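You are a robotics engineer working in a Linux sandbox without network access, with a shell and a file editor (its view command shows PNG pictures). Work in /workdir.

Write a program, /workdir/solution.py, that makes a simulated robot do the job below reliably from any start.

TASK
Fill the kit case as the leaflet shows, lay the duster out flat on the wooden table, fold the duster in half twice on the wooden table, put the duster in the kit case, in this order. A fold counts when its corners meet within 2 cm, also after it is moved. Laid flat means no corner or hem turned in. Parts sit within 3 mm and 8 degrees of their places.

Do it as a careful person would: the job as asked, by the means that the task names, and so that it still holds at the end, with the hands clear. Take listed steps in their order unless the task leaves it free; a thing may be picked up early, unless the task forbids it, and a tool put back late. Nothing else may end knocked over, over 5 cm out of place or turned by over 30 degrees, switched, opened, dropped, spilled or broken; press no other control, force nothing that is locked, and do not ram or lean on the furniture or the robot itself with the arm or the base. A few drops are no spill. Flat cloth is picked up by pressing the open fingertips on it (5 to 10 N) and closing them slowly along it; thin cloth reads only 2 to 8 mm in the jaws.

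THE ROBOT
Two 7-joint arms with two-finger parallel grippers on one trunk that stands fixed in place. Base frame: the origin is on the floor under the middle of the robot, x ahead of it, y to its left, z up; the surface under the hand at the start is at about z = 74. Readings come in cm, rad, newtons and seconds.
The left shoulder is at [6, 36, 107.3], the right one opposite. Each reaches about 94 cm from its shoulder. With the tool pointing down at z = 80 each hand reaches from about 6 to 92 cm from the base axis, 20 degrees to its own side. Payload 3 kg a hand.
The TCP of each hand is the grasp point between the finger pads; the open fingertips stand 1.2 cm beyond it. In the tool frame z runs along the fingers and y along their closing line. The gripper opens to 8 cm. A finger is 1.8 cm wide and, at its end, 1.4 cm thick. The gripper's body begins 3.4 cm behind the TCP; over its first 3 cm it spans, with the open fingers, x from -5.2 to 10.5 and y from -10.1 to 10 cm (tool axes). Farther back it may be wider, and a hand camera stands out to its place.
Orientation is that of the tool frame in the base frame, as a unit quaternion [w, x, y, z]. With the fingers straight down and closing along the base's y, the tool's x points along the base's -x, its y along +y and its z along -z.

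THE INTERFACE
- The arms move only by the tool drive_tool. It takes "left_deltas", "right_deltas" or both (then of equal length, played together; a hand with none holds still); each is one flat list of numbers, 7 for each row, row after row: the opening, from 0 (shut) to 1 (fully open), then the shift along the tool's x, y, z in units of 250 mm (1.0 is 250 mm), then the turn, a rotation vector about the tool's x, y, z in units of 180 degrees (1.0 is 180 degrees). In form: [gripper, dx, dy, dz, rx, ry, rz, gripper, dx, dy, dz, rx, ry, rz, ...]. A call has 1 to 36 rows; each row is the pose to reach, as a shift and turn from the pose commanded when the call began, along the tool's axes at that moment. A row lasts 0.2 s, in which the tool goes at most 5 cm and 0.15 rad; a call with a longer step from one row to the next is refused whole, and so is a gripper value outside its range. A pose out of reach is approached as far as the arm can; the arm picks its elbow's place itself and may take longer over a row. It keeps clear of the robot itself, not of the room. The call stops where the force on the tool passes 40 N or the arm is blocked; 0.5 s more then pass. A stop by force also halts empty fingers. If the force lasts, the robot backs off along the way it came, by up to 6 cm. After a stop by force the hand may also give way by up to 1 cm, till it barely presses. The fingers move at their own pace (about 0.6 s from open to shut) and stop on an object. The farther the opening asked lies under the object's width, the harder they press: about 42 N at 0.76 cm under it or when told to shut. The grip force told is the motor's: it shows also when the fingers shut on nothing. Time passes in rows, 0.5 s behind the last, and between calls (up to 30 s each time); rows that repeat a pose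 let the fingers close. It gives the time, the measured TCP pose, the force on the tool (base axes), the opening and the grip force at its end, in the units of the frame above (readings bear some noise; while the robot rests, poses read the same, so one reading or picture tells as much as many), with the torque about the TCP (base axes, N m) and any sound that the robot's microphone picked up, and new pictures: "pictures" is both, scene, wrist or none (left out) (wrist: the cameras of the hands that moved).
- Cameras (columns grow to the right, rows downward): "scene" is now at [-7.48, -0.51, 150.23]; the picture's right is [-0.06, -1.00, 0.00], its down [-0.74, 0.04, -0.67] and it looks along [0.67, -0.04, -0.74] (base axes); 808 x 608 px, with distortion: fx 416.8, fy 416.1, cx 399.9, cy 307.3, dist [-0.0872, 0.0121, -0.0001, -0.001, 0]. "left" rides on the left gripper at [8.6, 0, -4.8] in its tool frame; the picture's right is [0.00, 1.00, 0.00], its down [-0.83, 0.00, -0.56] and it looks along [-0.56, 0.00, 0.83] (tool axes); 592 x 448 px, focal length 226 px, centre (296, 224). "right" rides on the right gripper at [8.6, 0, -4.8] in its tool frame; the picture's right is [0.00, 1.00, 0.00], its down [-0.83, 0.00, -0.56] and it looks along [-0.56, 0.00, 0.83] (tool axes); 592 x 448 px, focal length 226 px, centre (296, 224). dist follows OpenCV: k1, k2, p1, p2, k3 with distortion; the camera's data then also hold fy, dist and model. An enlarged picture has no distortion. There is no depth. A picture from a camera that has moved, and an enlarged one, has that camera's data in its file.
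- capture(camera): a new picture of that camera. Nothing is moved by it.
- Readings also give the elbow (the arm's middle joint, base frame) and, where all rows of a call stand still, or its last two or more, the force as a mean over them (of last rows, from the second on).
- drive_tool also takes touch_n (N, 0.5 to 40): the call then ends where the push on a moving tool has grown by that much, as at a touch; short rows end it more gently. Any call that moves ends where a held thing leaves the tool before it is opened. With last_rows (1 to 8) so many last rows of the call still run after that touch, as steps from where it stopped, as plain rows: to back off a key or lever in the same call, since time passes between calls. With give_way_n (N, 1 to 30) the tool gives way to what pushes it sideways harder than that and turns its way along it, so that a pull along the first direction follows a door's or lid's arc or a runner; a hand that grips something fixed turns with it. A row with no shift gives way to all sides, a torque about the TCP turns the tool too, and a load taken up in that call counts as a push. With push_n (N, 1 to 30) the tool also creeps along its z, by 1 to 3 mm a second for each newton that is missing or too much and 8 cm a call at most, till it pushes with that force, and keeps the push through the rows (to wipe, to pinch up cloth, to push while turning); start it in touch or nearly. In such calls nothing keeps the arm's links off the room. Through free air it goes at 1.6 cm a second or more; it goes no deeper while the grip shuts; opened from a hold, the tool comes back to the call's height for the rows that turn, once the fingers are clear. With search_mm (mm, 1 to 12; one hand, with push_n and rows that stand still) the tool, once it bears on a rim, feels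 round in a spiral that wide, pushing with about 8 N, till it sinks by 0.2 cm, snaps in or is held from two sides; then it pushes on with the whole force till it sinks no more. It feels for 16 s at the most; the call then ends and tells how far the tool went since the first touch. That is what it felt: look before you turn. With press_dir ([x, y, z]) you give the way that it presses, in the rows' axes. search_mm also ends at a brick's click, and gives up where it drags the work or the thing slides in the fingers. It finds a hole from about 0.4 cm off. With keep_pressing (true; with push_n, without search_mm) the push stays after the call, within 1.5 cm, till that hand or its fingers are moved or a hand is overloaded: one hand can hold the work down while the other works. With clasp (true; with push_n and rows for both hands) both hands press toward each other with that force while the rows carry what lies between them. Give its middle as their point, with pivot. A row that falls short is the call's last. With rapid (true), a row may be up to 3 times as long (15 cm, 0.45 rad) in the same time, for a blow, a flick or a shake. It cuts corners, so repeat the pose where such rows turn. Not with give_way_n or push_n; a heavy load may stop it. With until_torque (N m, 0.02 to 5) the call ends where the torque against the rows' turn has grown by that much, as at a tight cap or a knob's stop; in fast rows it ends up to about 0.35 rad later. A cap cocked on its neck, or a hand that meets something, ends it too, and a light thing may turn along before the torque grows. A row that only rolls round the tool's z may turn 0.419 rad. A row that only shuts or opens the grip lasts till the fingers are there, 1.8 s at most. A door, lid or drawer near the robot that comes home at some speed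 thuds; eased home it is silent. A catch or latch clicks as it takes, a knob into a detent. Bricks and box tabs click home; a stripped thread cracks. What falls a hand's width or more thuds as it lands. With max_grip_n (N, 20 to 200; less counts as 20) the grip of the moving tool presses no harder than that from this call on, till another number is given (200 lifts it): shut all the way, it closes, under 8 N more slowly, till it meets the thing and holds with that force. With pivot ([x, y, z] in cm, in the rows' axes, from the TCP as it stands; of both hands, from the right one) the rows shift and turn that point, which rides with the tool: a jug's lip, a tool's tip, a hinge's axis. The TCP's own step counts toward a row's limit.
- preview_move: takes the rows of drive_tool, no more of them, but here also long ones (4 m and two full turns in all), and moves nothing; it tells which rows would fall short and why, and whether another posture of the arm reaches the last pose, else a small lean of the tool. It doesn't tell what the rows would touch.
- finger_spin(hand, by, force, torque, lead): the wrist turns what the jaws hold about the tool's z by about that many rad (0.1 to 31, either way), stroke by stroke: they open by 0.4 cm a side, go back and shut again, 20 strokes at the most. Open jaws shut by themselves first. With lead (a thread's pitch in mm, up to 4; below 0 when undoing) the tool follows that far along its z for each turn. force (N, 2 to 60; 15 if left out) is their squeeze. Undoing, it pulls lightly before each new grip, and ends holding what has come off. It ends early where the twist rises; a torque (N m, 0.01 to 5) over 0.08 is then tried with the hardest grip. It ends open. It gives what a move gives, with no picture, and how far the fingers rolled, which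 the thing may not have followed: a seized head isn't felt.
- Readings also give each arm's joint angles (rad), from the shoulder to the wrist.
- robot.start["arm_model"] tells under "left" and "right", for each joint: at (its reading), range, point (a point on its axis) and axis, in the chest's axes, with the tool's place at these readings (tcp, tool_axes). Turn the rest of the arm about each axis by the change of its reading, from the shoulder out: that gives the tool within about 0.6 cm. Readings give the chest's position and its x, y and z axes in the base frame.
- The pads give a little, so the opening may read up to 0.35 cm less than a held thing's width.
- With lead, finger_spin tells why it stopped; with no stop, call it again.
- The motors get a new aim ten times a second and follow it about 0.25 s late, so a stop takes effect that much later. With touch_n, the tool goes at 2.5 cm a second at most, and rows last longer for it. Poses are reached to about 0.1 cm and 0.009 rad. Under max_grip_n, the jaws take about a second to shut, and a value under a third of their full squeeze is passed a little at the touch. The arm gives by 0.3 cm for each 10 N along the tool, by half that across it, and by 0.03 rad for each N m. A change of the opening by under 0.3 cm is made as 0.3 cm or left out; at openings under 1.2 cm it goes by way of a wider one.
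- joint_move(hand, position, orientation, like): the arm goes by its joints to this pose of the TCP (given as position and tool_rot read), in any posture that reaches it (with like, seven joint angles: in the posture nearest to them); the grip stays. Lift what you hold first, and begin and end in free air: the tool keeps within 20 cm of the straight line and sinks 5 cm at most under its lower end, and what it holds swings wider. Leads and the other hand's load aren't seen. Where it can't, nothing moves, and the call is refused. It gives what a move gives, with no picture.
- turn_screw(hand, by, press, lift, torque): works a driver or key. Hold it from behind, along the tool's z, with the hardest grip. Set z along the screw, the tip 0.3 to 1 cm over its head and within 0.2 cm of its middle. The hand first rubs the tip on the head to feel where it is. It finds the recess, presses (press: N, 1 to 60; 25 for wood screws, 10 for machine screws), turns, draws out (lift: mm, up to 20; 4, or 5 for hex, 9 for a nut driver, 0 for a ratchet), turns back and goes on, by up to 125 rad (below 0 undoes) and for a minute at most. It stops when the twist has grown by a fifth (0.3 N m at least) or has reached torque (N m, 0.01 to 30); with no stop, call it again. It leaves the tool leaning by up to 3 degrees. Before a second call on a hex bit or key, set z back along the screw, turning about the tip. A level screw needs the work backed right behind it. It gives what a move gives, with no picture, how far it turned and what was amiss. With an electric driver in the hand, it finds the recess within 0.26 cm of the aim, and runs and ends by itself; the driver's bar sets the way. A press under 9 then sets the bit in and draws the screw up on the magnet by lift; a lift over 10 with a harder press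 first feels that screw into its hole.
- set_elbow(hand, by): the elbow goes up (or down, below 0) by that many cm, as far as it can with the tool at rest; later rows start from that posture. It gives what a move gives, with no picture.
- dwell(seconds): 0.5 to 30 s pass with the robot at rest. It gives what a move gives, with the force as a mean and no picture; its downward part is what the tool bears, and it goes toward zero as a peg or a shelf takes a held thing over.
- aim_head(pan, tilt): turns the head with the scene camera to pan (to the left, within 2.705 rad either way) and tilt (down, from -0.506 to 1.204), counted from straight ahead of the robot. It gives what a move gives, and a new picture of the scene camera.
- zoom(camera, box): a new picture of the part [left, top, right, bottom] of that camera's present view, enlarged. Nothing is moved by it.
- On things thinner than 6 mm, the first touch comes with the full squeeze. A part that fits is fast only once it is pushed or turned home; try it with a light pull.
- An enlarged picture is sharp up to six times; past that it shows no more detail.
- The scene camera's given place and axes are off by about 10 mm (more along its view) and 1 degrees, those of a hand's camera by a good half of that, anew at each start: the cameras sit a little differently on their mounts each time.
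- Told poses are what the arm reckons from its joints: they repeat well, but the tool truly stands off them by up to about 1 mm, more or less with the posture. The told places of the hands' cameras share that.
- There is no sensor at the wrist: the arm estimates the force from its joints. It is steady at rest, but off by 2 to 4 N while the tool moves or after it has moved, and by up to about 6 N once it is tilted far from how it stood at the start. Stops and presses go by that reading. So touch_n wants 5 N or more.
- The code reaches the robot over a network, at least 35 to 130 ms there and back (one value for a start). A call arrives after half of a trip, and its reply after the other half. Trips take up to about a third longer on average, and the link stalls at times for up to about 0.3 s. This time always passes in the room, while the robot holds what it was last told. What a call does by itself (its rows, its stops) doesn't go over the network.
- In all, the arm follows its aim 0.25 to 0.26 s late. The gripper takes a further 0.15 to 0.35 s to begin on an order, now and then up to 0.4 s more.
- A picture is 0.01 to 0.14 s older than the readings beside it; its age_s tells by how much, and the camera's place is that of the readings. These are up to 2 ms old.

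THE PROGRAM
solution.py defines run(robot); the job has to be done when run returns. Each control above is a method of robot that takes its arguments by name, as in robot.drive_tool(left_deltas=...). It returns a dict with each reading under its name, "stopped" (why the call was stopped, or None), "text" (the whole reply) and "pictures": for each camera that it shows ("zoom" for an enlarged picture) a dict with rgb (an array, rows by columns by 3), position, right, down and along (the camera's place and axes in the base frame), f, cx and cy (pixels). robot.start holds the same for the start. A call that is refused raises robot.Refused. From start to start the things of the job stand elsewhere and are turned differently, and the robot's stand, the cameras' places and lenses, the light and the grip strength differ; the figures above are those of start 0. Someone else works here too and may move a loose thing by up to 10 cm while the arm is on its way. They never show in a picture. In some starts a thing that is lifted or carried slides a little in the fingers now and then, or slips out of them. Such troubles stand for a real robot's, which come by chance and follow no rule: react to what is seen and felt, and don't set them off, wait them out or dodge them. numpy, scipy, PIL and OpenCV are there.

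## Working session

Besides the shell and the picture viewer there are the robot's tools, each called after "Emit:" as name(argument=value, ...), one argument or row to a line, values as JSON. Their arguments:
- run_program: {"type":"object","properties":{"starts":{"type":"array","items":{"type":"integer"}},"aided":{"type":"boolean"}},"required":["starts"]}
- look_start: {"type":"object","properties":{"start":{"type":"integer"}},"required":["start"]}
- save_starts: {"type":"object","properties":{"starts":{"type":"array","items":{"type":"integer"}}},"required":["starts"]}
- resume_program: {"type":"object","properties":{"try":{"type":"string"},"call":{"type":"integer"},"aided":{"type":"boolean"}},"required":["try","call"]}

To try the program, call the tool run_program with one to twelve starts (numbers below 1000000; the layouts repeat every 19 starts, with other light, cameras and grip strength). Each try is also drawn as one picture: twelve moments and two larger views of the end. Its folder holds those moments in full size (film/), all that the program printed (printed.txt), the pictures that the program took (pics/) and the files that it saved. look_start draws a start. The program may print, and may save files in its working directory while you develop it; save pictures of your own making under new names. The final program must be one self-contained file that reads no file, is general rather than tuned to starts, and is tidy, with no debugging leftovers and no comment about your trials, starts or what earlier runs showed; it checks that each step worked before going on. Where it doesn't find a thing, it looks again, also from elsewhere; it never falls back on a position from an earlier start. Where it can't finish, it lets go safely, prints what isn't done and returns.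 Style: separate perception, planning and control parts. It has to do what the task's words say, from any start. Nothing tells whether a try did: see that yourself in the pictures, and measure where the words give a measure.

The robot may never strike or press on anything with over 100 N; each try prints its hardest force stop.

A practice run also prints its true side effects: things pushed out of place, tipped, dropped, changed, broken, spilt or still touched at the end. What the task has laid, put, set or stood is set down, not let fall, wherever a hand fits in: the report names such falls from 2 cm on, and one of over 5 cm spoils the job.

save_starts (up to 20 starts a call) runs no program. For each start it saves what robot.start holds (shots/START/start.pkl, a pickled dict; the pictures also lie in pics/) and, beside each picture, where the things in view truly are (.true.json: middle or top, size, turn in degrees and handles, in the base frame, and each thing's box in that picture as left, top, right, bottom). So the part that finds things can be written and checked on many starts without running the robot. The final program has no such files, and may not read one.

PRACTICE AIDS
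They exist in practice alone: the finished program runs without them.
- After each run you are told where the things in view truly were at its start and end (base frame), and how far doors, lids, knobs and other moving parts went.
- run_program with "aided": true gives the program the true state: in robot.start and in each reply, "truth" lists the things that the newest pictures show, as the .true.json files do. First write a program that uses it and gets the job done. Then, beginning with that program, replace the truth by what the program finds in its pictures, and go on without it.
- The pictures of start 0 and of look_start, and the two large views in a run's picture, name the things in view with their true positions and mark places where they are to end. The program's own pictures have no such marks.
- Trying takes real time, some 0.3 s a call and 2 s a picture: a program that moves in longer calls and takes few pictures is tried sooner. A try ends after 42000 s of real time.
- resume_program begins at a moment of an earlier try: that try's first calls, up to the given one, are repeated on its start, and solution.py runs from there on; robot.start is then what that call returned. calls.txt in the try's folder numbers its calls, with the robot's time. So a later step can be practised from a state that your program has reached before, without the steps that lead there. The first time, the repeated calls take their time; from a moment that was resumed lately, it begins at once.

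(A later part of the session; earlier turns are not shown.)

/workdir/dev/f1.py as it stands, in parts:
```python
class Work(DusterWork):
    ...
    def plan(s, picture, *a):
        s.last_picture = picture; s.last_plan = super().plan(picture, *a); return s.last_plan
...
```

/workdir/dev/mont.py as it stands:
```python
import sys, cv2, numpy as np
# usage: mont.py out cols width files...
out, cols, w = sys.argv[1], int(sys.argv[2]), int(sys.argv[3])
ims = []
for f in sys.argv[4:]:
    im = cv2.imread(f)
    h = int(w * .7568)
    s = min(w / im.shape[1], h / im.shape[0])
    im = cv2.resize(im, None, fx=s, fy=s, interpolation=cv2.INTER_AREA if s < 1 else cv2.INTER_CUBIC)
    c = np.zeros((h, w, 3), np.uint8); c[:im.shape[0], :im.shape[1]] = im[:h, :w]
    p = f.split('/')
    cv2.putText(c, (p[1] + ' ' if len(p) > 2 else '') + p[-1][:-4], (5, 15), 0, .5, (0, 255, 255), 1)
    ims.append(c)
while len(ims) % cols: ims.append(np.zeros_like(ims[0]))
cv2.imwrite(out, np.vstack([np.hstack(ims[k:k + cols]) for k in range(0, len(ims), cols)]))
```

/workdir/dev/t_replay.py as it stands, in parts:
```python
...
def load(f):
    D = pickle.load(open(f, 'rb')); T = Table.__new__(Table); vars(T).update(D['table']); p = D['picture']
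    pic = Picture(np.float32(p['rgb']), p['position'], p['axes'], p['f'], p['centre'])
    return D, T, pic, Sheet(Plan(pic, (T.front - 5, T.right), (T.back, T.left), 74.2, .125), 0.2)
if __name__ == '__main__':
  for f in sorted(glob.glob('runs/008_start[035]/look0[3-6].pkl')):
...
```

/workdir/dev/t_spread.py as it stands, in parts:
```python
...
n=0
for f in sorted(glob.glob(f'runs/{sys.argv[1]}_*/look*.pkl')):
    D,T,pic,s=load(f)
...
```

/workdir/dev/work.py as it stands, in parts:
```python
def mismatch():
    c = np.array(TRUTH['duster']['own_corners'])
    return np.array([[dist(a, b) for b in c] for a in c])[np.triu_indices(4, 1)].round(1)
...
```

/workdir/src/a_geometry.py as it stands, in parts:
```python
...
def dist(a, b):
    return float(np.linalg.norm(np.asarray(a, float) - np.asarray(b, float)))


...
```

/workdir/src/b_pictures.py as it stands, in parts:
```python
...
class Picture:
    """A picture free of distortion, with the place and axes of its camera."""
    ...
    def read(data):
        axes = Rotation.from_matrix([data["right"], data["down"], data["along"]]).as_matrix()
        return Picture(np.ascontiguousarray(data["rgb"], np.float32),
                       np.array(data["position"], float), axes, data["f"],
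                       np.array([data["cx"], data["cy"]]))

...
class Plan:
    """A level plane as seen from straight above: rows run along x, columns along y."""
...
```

```bash
cd /workdir && cat > dev/t_sq.py <<'E'
import sys, glob, pickle
args=sys.argv[1:]; sys.argv=['x']
exec(''.join(open(f).read() for f in sorted(glob.glob('src/[a-i]_*.py'))))
def pic_of(d):
    p=Picture.__new__(Picture); vars(p).update(d); p.rgb=d['rgb'].astype(np.float32); p.size=(p.rgb.shape[1],p.rgb.shape[0]); return p
if __name__=='__main__':
  ims=[]
  for run in args:
    for d in sorted(glob.glob(f'runs/{run}*_start*')):
        for f in sorted(glob.glob(d+'/look*.pkl')):
            D=pickle.load(open(f,'rb'))
            if D['tag']!='fold2' or not D['truth']: continue
            c=np.array(D['truth']['own_corners']); m=np.array(D['truth']['middle'])[:2]
            pic=pic_of(D['picture']); plan=Plan(pic,m-12,m+12,74.6,.07)
            im=np.uint8(np.clip(plan.rgb,0,255))[::-1,::-1,::-1].copy()
            for p in c: cv2.circle(im,(int(im.shape[1]-1-(p[1]-plan.low[1])/.07),int(im.shape[0]-1-(p[0]-plan.low[0])/.07)),3,(0,0,255),1)
            cv2.putText(im,d[5:]+' %.1f'%max(dist(a,b) for a in c for b in c),(4,14),0,.5,(0,255,255),1)
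            ims.append(cv2.resize(im,(340,340))); break
  while len(ims)%4: ims.append(np.zeros_like(ims[0]))
  cv2.imwrite('v/a.png',np.vstack([np.hstack(ims[k:k+4]) for k in range(0,len(ims),4)]))
E
sed -n 1,60p src/b_pictures.py; python3 dev/t_sq.py 053 054
```

```text
# =====================================================================================
# Perception
# =====================================================================================

class Picture:
    """A picture free of distortion, with the place and axes of its camera."""

    def __init__(self, rgb, position, axes, f, centre):
        self.rgb, self.position, self.axes, self.f, self.centre = rgb, position, axes, f, centre

    @staticmethod
    def read(data):
        axes = Rotation.from_matrix([data["right"], data["down"], data["along"]]).as_matrix()
        return Picture(np.ascontiguousarray(data["rgb"], np.float32),
                       np.array(data["position"], float), axes, data["f"],
                       np.array([data["cx"], data["cy"]]))

    def remounted(self, mount):
        """The same picture from a camera shifted (cm) and turned (rad) along its own axes."""
        return Picture(self.rgb, self.position + mount[:3] @ self.axes,
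                       Rotation.from_rotvec(mount[3:6]).as_matrix() @ self.axes,
                       self.f, self.centre)

    def tinted(self, gains):
        return Picture(self.rgb * np.float32(gains), self.position, self.axes, self.f, self.centre)

    def above_fingers(self):
        """The part of a hand's whole picture that its fingers leave free."""
        return Picture(self.rgb[:int(0.645 * len(self.rgb))], self.position, self.axes, self.f, self.centre)

    def painted(self, things, colour):
        """The picture with convex things, given by points, painted over."""
        rgb = self.rgb.copy()
        for points in things:
            cv2.fillConvexPoly(rgb, cv2.convexHull(np.int32(self.project(points))), colour.tolist())
        return Picture(rgb, self.position, self.axes, self.f, self.centre)

    @property
    def size(self):
        return np.array(self.rgb.shape[1::-1])

    def project(self, points):
        seen = (np.asarray(points, float) - self.position) @ self.axes.T
        return self.f * seen[..., :2] / np.maximum(seen[..., 2:], 1e-2) + self.centre

    def rays(self, pixels):
        flat = (np.asarray(pixels, float) - self.centre) / self.f
        return np.concatenate([flat, np.ones_like(flat[..., :1])], -1) @ self.axes

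    def on_level(self, pixels, z):
        rays = self.rays(pixels)
        return self.position + rays * (z - self.position[2]) / np.minimum(rays[..., 2:], -1e-6)

    def shows(self, pixels, margin=1.0):
        return np.all((pixels > margin) & (pixels < self.size - margin), axis=-1)

    def sample(self, pixels, image=None):
        where = np.float32(pixels - 0.5)Traceback (most recent call last):
  File "/workdir/dev/t_sq.py", line 13, in <module>
    c=np.array(D['truth']['own_corners']); m=np.array(D['truth']['middle'])[:2]
                                                      ~~~~~~~~~~^^^^^^^^^^
KeyError: 'middle'
```

View /workdir/v/a.png

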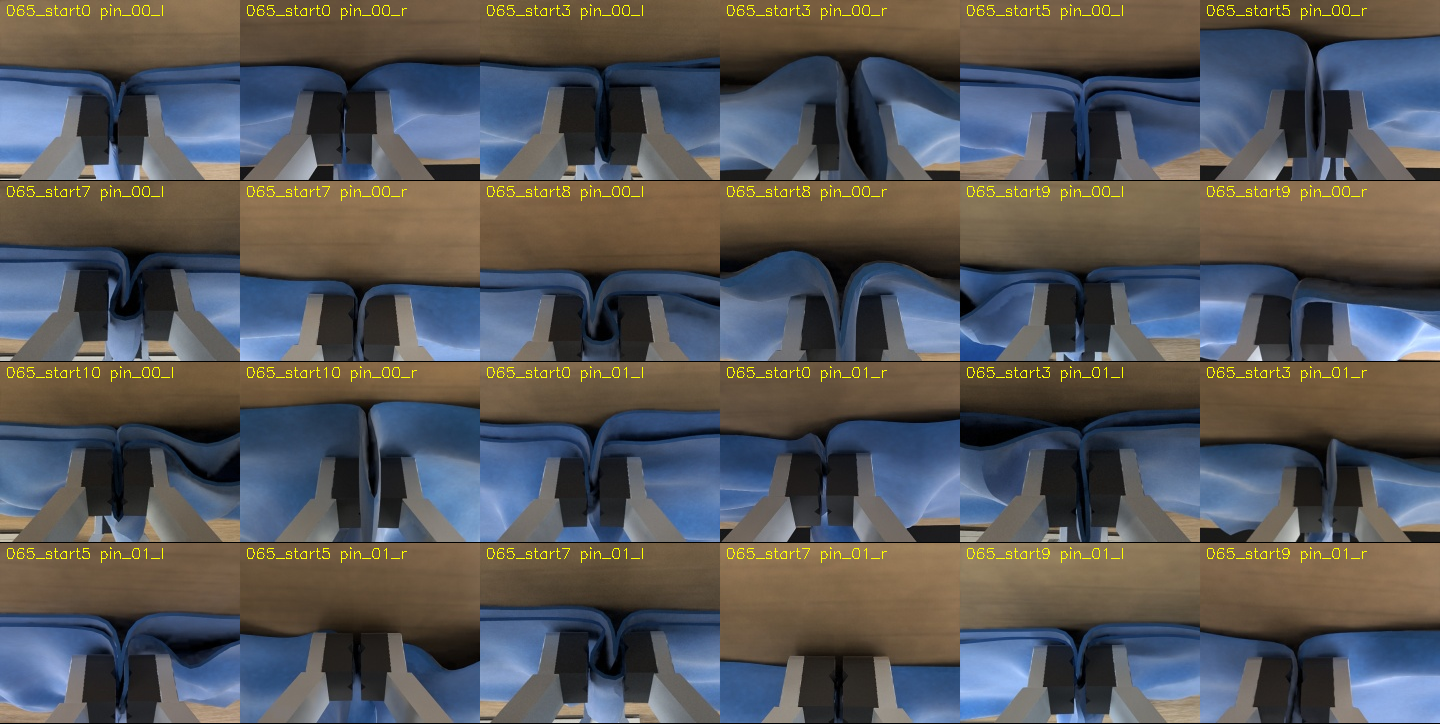

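```bash
cd /workdir && python3 - <<'E'
import pickle,glob
D=pickle.load(open(sorted(glob.glob('runs/054_start3/look*.pkl'))[-1],'rb')); print(D['truth'])
E
sed -i "s/m=np.array(D\['truth'\]\['middle'\])\[:2\]/m=np.array([v for k,v in D['truth'].items() if k in ('middle','centre','center','position','place')][0])[:2]/" dev/t_sq.py; python3 dev/t_sq.py 053 054
```

```text
{'name': 'duster', 'centre': [55.0, 6.7, 75.7], 'corners': [[47.2, 12.8, 74.1], [49.4, 0.6, 75.4], [63.8, 0.7, 76.8], [57.3, 15.6, 74.8]], 'top_z': 78.9, 'own_corners': [[47.2, 12.8, 74.1], [47.1, 11.5, 74.4], [46.9, 11.4, 74.2], [46.5, 9.3, 74.4]], 'lies_open': 0.19}Traceback (most recent call last):
  File "/workdir/dev/t_sq.py", line 14, in <module>
    pic=pic_of(D['picture']); plan=Plan(pic,m-12,m+12,74.6,.07)
  File "/workdir/dev/t_sq.py", line 5, in pic_of
    p=Picture.__new__(Picture); vars(p).update(d); p.rgb=d['rgb'].astype(np.float32); p.size=(p.rgb.shape[1],p.rgb.shape[0]); return p
                                                                                      ^^^^^^
AttributeError: property 'size' of 'Picture' object has no setter
```

```bash
cd /workdir && sed -i "s/; p.size=(p.rgb.shape\[1\],p.rgb.shape\[0\])//" dev/t_sq.py; python3 dev/t_sq.py 053 054
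```

```text
(no output)
```

View /workdir/v/a.png

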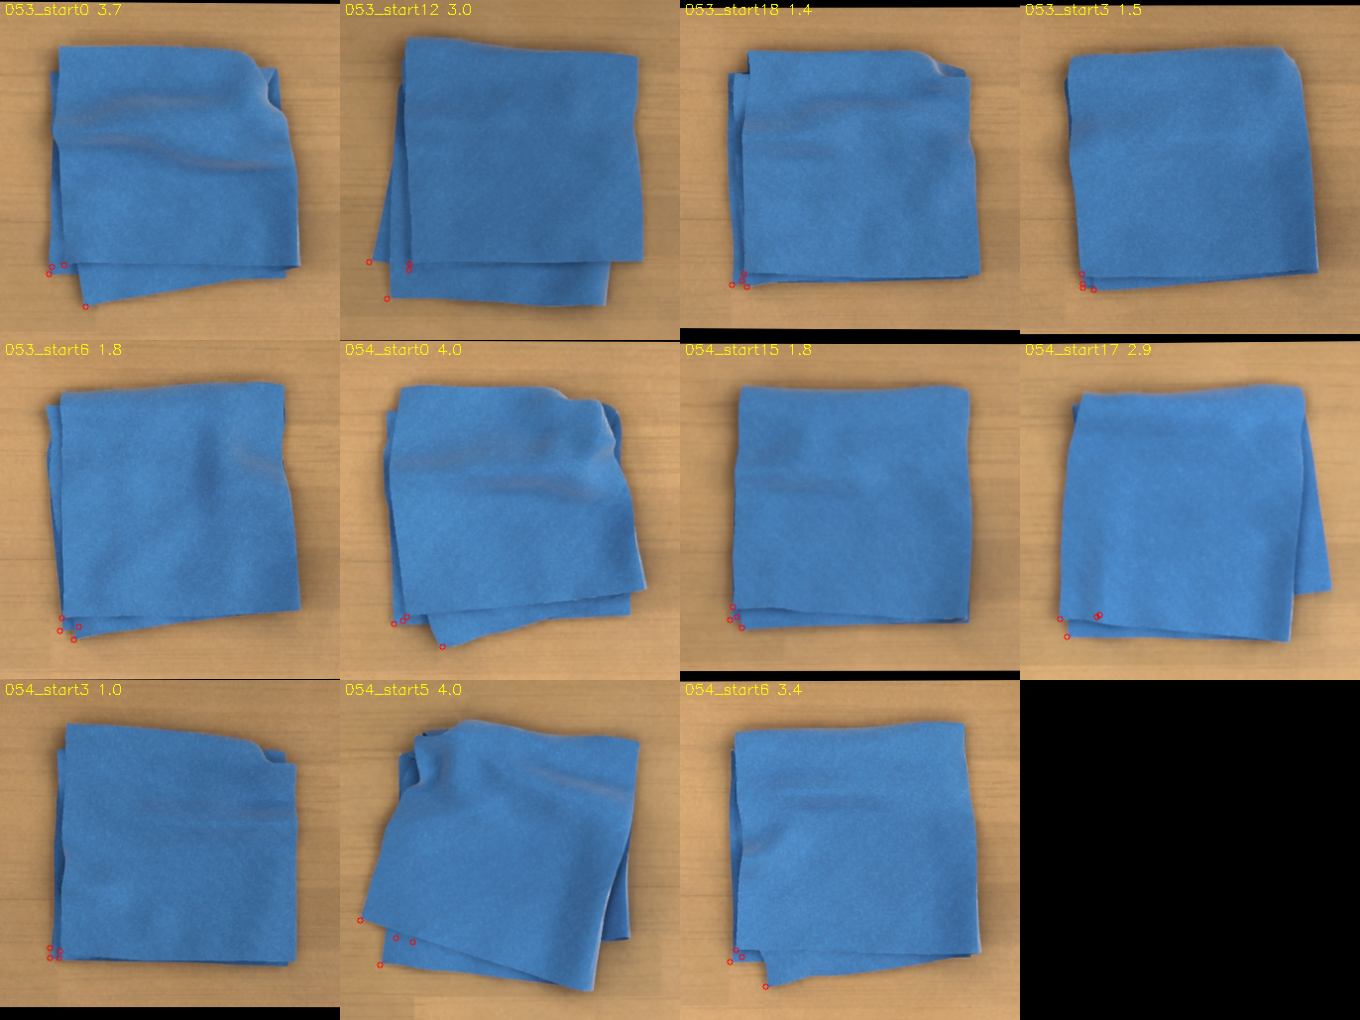

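```bash
cd /workdir && for r in 047 053 054; do for d in runs/${r}_start*; do grep -E "^PINCH fold2|^FOLDED fold2" $d/log.txt | head -2 | cut -c1-150 | tr '\n' ' ' | sed "s#^#$d #; s/PINCH fold2//; s/FOLDED fold2//; s/\[(.*)\]//" | grep left; done; done; grep -A16 "^PLAN fold2" runs/054_start6/log.txt | cut -c1-250
```

```text
runs/047_start0  0.0 {'left': 0.45, 'right': 0.53}   [15.8 16.5 16.4 16.7] 268 [1.7 1.  1.  1.5 2.1 0.7] 
runs/047_start1  0.0 {'left': 0.41, 'right': 0.44}   [18.1 16.2 16.6 20.3] 307 [4.2 3.6 0.7 2.6 4.1 3.1] 
runs/047_start13  0.0 {'left': 0.5, 'right': 0.4}   [15.7 15.8 17.  17.4] 273 [1.  1.  0.9 1.  1.1 0.9] 
runs/047_start17  0.0 {'left': 1.26, 'right': 0.31}   [25.  16.4 14.9 25.4] 351 [ 4.1 11.9 15.2  8.1 11.5  3.5] 
runs/047_start18  0.0 {'left': 0.43, 'right': 0.41}   [16.6 16.6 16.8 16.8] 282 [1.2 0.9 0.9 0.6 1.3 1. ] 
runs/047_start5  0.0 {'left': 0.47, 'right': 0.29}   [17.5 16.8 18.9 16.7] 308 [2.2 1.7 2.2 3.8 4.2 0.6] 
runs/053_start0  0.0 {'left': 0.36, 'right': 0.36}   [15.5 15.6 18.5 18. ] 282 [0.5 3.7 1.1 3.5 1.4 3.3] 
runs/053_start12  0.0 {'left': 0.39, 'right': 0.46}   [17.6 16.2 18.3 18.8] 309 [2.9 3.  2.6 3.  2.9 0.5] 
runs/053_start18  0.0 {'left': 0.43, 'right': 0.46}   [15.7 16.8 16.4 17.5] 275 [0.8 0.8 1.  1.2 1.4 1. ] 
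runs/053_start3  0.0 {'left': 0.56, 'right': 0.4}   [15.9 16.5 16.6 16.8] 273 [0.9 0.9 0.4 1.5 0.9 1.3] 
runs/053_start6  0.0 {'left': 0.38, 'right': 0.32}   [16.  16.5 17.  16.9] 279 [1.8 1.3 1.7 1.3 1.1 1.3] 
runs/054_start0  0.0 {'left': 0.39, 'right': 0.29}   [14.8 16.2 18.7 17.9] 281 [0.7 1.  4.  0.6 3.7 3.4] 
runs/054_start15  0.0 {'left': 0.41, 'right': 0.51}   [16.4 16.1 16.7 16.8] 275 [1.  0.9 1.8 0.6 1.4 1.4] 
runs/054_start17  0.0 {'left': 0.42, 'right': 0.31}   [17.9 16.2 16.8 19.7] 305 [2.5 2.7 1.5 0.2 2.7 2.9] 
runs/054_start3  0.0 {'left': 0.58, 'right': 0.58}   [15.4 16.6 16.8 17.2] 273 [0.7 1.  0.9 0.7 1.  0.5] 
runs/054_start5  0.0 {'left': 0.42, 'right': 0.29}   [17.8 15.7 17.1 18.6] 293 [1.2 2.8 2.2 4.  2.8 3.5] 
runs/054_start6  0.0 {'left': 0.38, 'right': 0.38}   [16.4 16.5 17.9 17.5] 292 [0.9 1.3 3.  1.2 2.7 3.4] 
PLAN fold2 [55.   3.8]
   #139 t=238.7 r26  l [46.9   5.99 84.  ] a=[ -2 -20   0] F=[-1  0  2] w=7.97 e=3 | r [61.18  5.76 84.23] a=[178 -18   0] F=[-1  0 -1] w=6.75 e=1 
   #140 t=239.8 r2  l [46.99  6.18 78.64] a=[ -2 -20   0] F=[-1  0  2] w=7.97 e=3 | r [61.1   5.68 79.55] a=[178 -18   0] F=[-1 -1  0] w=6.75 e=1 
   #141 t=240.8 r2  l [46.97  5.99 76.17] a=[ -2 -20   0] F=[-1  0  1] w=7.97 e=3 | r [61.16  5.69 77.17] a=[178 -18   0] F=[-1 -1  1] w=6.75 e=1 
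   #142 t=245.2 r11 {'push_n': 9.0, 'press_dir': [0.3425094175601273, -0.005911330049261084, 0.9394957983193281], 'max_grip_n': 30} l [46.98  6.01 75.74] a=[ -2 -20   0] F=[-1  0  5] w=0.38 e=3 
   #143 t=245.9 r1  r [61.19  5.71 76.21] a=[178 -18   0] F=[0 0 1] w=6.75 e=1 
   #144 t=250.3 r11 {'push_n': 9.0, 'press_dir': [0.3062465826272011, 0.00127748517347504, 0.9519513636004691], 'max_grip_n': 30} r [61.27  5.68 75.57] a=[178 -18   0] F=[-1 -1  8] w=0.38 e=1 
   #145 t=251.0 r1 {'max_grip_n': 200} l [46.99  6.02 76.03] a=[ -2 -20   0] F=[-2  0  0] w=0.38 e=3 | r [61.1   5.69 75.8 ] a=[178 -18   0] F=[-1  1  2] w=0.38 e=1 
PINCH fold2 0.0 {'left': 0.38, 'right': 0.38} [(8.0, 9.0, [-2, -20, 0], 13, 0.131), (6.8, 9.0, [178, -18, 0], 64, 1.119)]
   #146 t=258.8 r36  l [40.73 11.3  91.3 ] a=[-71  -6 -73] F=[-1 -3  0] w=0.38 e=1 | r [40.83 -3.71 91.23] a=[73 -6 73] F=[-1  5  1] w=0.35 e=1 
   #147 t=259.6 r1  l [39.57 11.32 91.23] a=[-71  -6 -73] F=[ 0 -3 -1] w=0.38 e=1 | r [39.49 -3.62 91.28] a=[73 -5 73] F=[0 2 3] w=0.35 e=1 
   #148 t=265.9 r26  l [59.97 11.3  76.19] a=[-90 -20   0] F=[-2 -4  8] w=0.48 e=3 | r [60.09 -3.68 76.02] a=[ 90 -18   0] F=[-2  5  3] w=0.38 e=6 
   #149 t=267.6 r6  l [64.39 11.34 75.92] a=[-90 -20   0] F=[-1 -1  0] w=8.0 e=2 | r [64.64 -3.77 76.02] a=[ 90 -18   0] F=[-2  0  0] w=7.97 e=6 
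   #150 t=269.0 r4  l [65.37 11.4  80.91] a=[-90 -20   0] F=[ 0 -2  0] w=8.0 e=2 | r [65.65 -3.72 81.08] a=[ 90 -18   0] F=[-2  0  1] w=7.97 e=6 
   #151 t=270.7 r2  l [65.37 11.38 88.07] a=[-90 -20   0] F=[0 0 1] w=8.0 e=2 | r [65.64 -3.69 87.95] a=[ 90 -18   0] F=[-3  1  1] w=7.97 e=5 
   #153 t=274.5 r15  l [ 54.96   3.68 115.98] a=[ 0 20  0] F=[ 0 -1 -1] w=8.0 e=0 | r [ 44.07 -38.18 109.9 ] a=[0 0 0] F=[-1  0  0] w=7.97 e=-11 
LOOK 8 fold2 t 274.5 call 155 area 292 short 10.1 ([[47.4, 12.1, 74.2], [47.8, 11.3, 74.1], [48.3, 11.7, 75.1], [45.7, 9.6, 74.3]], 0.27, 76.1)
```

```bash
cd /workdir && cat dev/pick.py; python3 - <<'E'
import glob,cv2,numpy as np
def row(s,n=13,size=150):
    fs=sorted(glob.glob(f'runs/065_start{s}/top_*.jpg'))[:n]
    ims=[cv2.resize(cv2.imread(f),(size,size),interpolation=cv2.INTER_AREA) for f in fs]
    return ims
import sys
def sheet(starts,size,cols,skip=1):
    rows=[]
    for s in starts:
        fs=sorted(glob.glob(f'runs/065_start{s}/top_*.jpg'))[skip:skip+2*cols]
        ims=[]
        for f in fs:
            im=cv2.resize(cv2.imread(f),(size,size),interpolation=cv2.INTER_AREA); cv2.putText(im,f'{s} '+f.split('top_')[1][:-4],(3,13),0,.45,(0,255,255),1); ims.append(im)
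        while len(ims)%cols: ims.append(np.zeros_like(ims[0]))
        rows+= [np.hstack(ims[k:k+cols]) for k in range(0,len(ims),cols)]
    return np.vstack(rows)
cv2.imwrite('v/a.png',sheet([2,6],260,6)); cv2.imwrite('v/b.png',sheet([1,11],260,6,2))
E
```

```text
import sys,glob,re,cv2,numpy as np
# pick.py RUN lo hi size cols [tagregex]: montage of the looks whose area lies between lo and hi
run,lo,hi,size,cols=sys.argv[1],*map(int,sys.argv[2:6]); tag=sys.argv[6] if len(sys.argv)>6 else '.'
ims=[]
for d in sorted(glob.glob(f'runs/{run}_*'),key=lambda d:int(d.split('start')[1])):
    for l in open(d+'/log.txt'):
        m=re.match(r'LOOK (\d+) (\w+) .* area (\d+) short (\S+)',l)
        if m and lo<=int(m[3])<=hi and re.search(tag,m[2]):
            im=cv2.resize(cv2.imread(f'{d}/top_{int(m[1]):02d}_{m[2]}.jpg'),(size,size),interpolation=cv2.INTER_AREA)
            cv2.putText(im,f"{d.split('start')[1]}/{m[1]} {m[2]} {m[3]} {m[4]}",(3,size-5),0,.42,(255,255,255),1); ims.append(im)
while len(ims)%cols: ims.append(ims[0]*0)
cv2.imwrite('v/a.png',np.vstack([np.hstack(ims[k:k+cols]) for k in range(0,len(ims),cols)])); print(len(ims))
```

View /workdir/v/a.png

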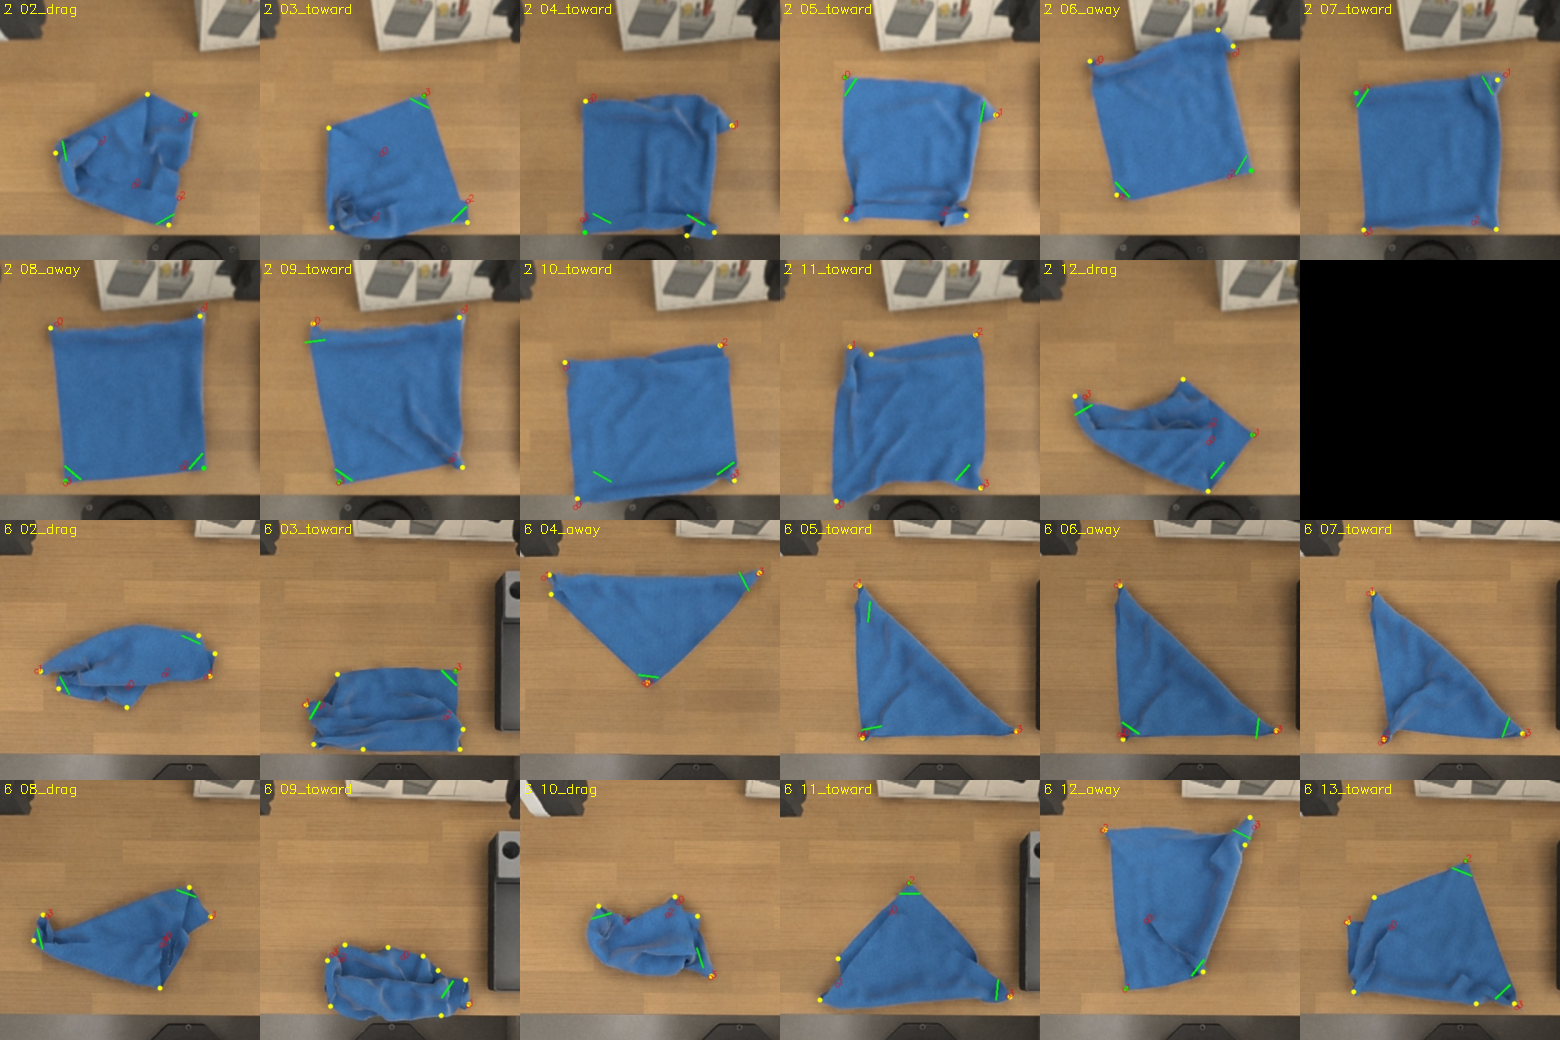

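View /workdir/v/b.png

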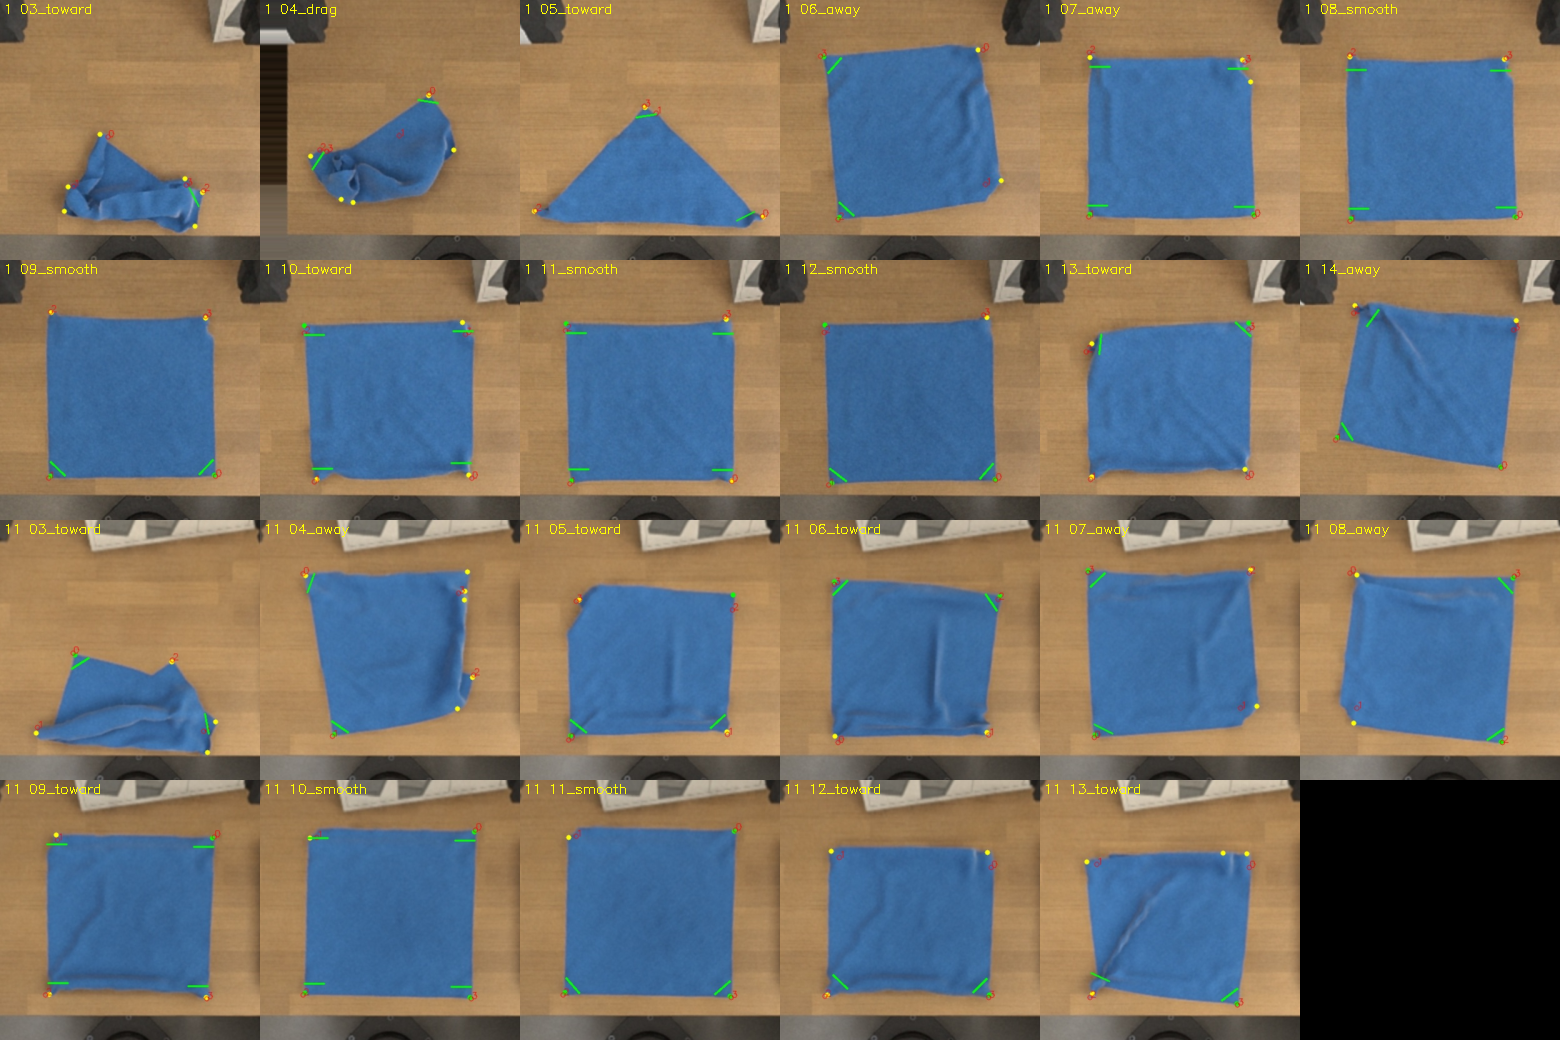

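```bash
cd /workdir && grep -A22 "^LOOK 3" runs/065_start4/log.txt | cut -c1-260; python3 dev/mont.py v/a.png 3 400 runs/065_start4/top_0[123]*.jpg
```

```text
LOOK 3 toward t 131.7 call 72 area 462 short 9.4 ([[47.5, 9.8, 74.1], [34.5, 28.8, 74.1], [47.7, 0.2, 74.3], [31.1, -6.4, 64.1]], 0.44, 78.9)
  hems [(-1.1, [47.3, 0.5], [33.5, 31.2]), (0.2, [33.5, 31.2], [29.7, -4.3]), (8.4, [29.7, -4.3], [46.9, 10.3])]
   #74 t=137.2 r12  l [33.6  27.41 84.11] a=[-27  24   0] F=[0 0 0] w=4.99 e=-1 | r [45.61  1.38 83.96] a=[-31   0   0] F=[-1  0 -1] w=7.51 e=14 
   #75 t=138.6 set_elbow right 6 
   #76 t=140.4 r2  l [33.72 27.61 78.66] a=[-27  24   0] F=[ 2 -2  0] w=4.99 e=4 | r [45.59  1.59 78.36] a=[-31   0   0] F=[-1  0 -1] w=7.51 e=9 
   #77 t=141.4 r2  l [33.71 27.5  76.24] a=[-27  24   0] F=[ 1 -1  0] w=4.99 e=6 | r [45.56  1.56 75.79] a=[-31   0   0] F=[-1  1  0] w=7.51 e=10 
   #78 t=148.9 r11 {'push_n': 7.0, 'press_dir': [-0.4075205903551468, 0.0018613541101237668, 0.9131941216397911], 'max_grip_n': 30} l [33.77 27.45 75.71] a=[-27  24   0] F=[ 2 -2  7] w=0.2 e=6 
   #79 t=150.9 r10 {'touch_n': 5} r [45.62  1.53 75.29] a=[-31   0   0] F=[ 0 -1  0] w=7.51 e=12 STOP in row 7 (right hand): the force on the tool changed by as much as was asked; the commanded pose now l
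   #80 t=152.7 r4 {'max_grip_n': 200} r [45.62  1.53 75.29] a=[-31   0   0] F=[ 0 -1  0] w=0.0 e=12 
   #81 t=154.0 r1 {'max_grip_n': 200} l [33.77 27.47 76.29] a=[-27  24   0] F=[ 1  1 -1] w=0.2 e=6 | r [45.62  1.53 75.88] a=[-31   0   0] F=[ 0 -2 -1] w=0.0 e=12 
PINCH away 0.0 {'left': 0.2, 'right': 0.0} [(5.0, 7.0, [-27, 24, 0], 30, 0.6), (7.5, 0.0, [329, 0, 0], 21, 0.538)]
   #82 t=155.0 r2  r [45.63  1.57 84.  ] a=[-31   0   0] F=[-2 -1 -2] w=0.0 e=11 
   #84 t=156.3 set_elbow right 6 
   #85 t=157.6 r1  r [45.61  1.58 84.02] a=[-31   0   0] F=[-1 -1 -3] w=7.48 e=6 
   #86 t=158.6 r2  r [45.64  1.47 78.36] a=[-31   0   0] F=[-1 -1  1] w=7.48 e=10 
   #87 t=159.6 r2  r [45.62  1.56 75.89] a=[-31   0   0] F=[ 0 -2 -1] w=7.48 e=12 
   #88 t=161.8 r10 {'touch_n': 5} r [45.62  1.52 75.3 ] a=[-31   0   0] F=[ 0 -2  1] w=7.48 e=13 STOP in row 8 (right hand): the force on the tool changed by as much as was asked; the commanded pose now l
   #89 t=163.6 r4 {'max_grip_n': 200} r [45.61  1.52 75.29] a=[-31   0   0] F=[ 0 -2  1] w=0.0 e=13 
   #90 t=164.4 r1 {'max_grip_n': 200} r [45.61  1.51 75.87] a=[-31   0   0] F=[ 0 -1 -2] w=0.0 e=13 
PINCH away 3.0 {'right': 0.0} [(7.5, 0.0, [329, 0, 0], 21, 0.543)]
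   #91 t=166.3 r3  l [33.76 27.48 76.31] a=[-27  24   0] F=[0 0 1] w=6.99 e=6 | r [45.61  1.51 75.88] a=[-31   0   0] F=[ 0 -1 -2] w=6.99 e=13 
   #92 t=167.5 r3  l [33.74 27.49 81.99] a=[-27  24   0] F=[ 0 -1 -2] w=6.99 e=1 | r [45.59  1.51 82.01] a=[-31   0   0] F=[-2  0 -1] w=6.99 e=12 
   #93 t=168.8 set_elbow right 7 
```

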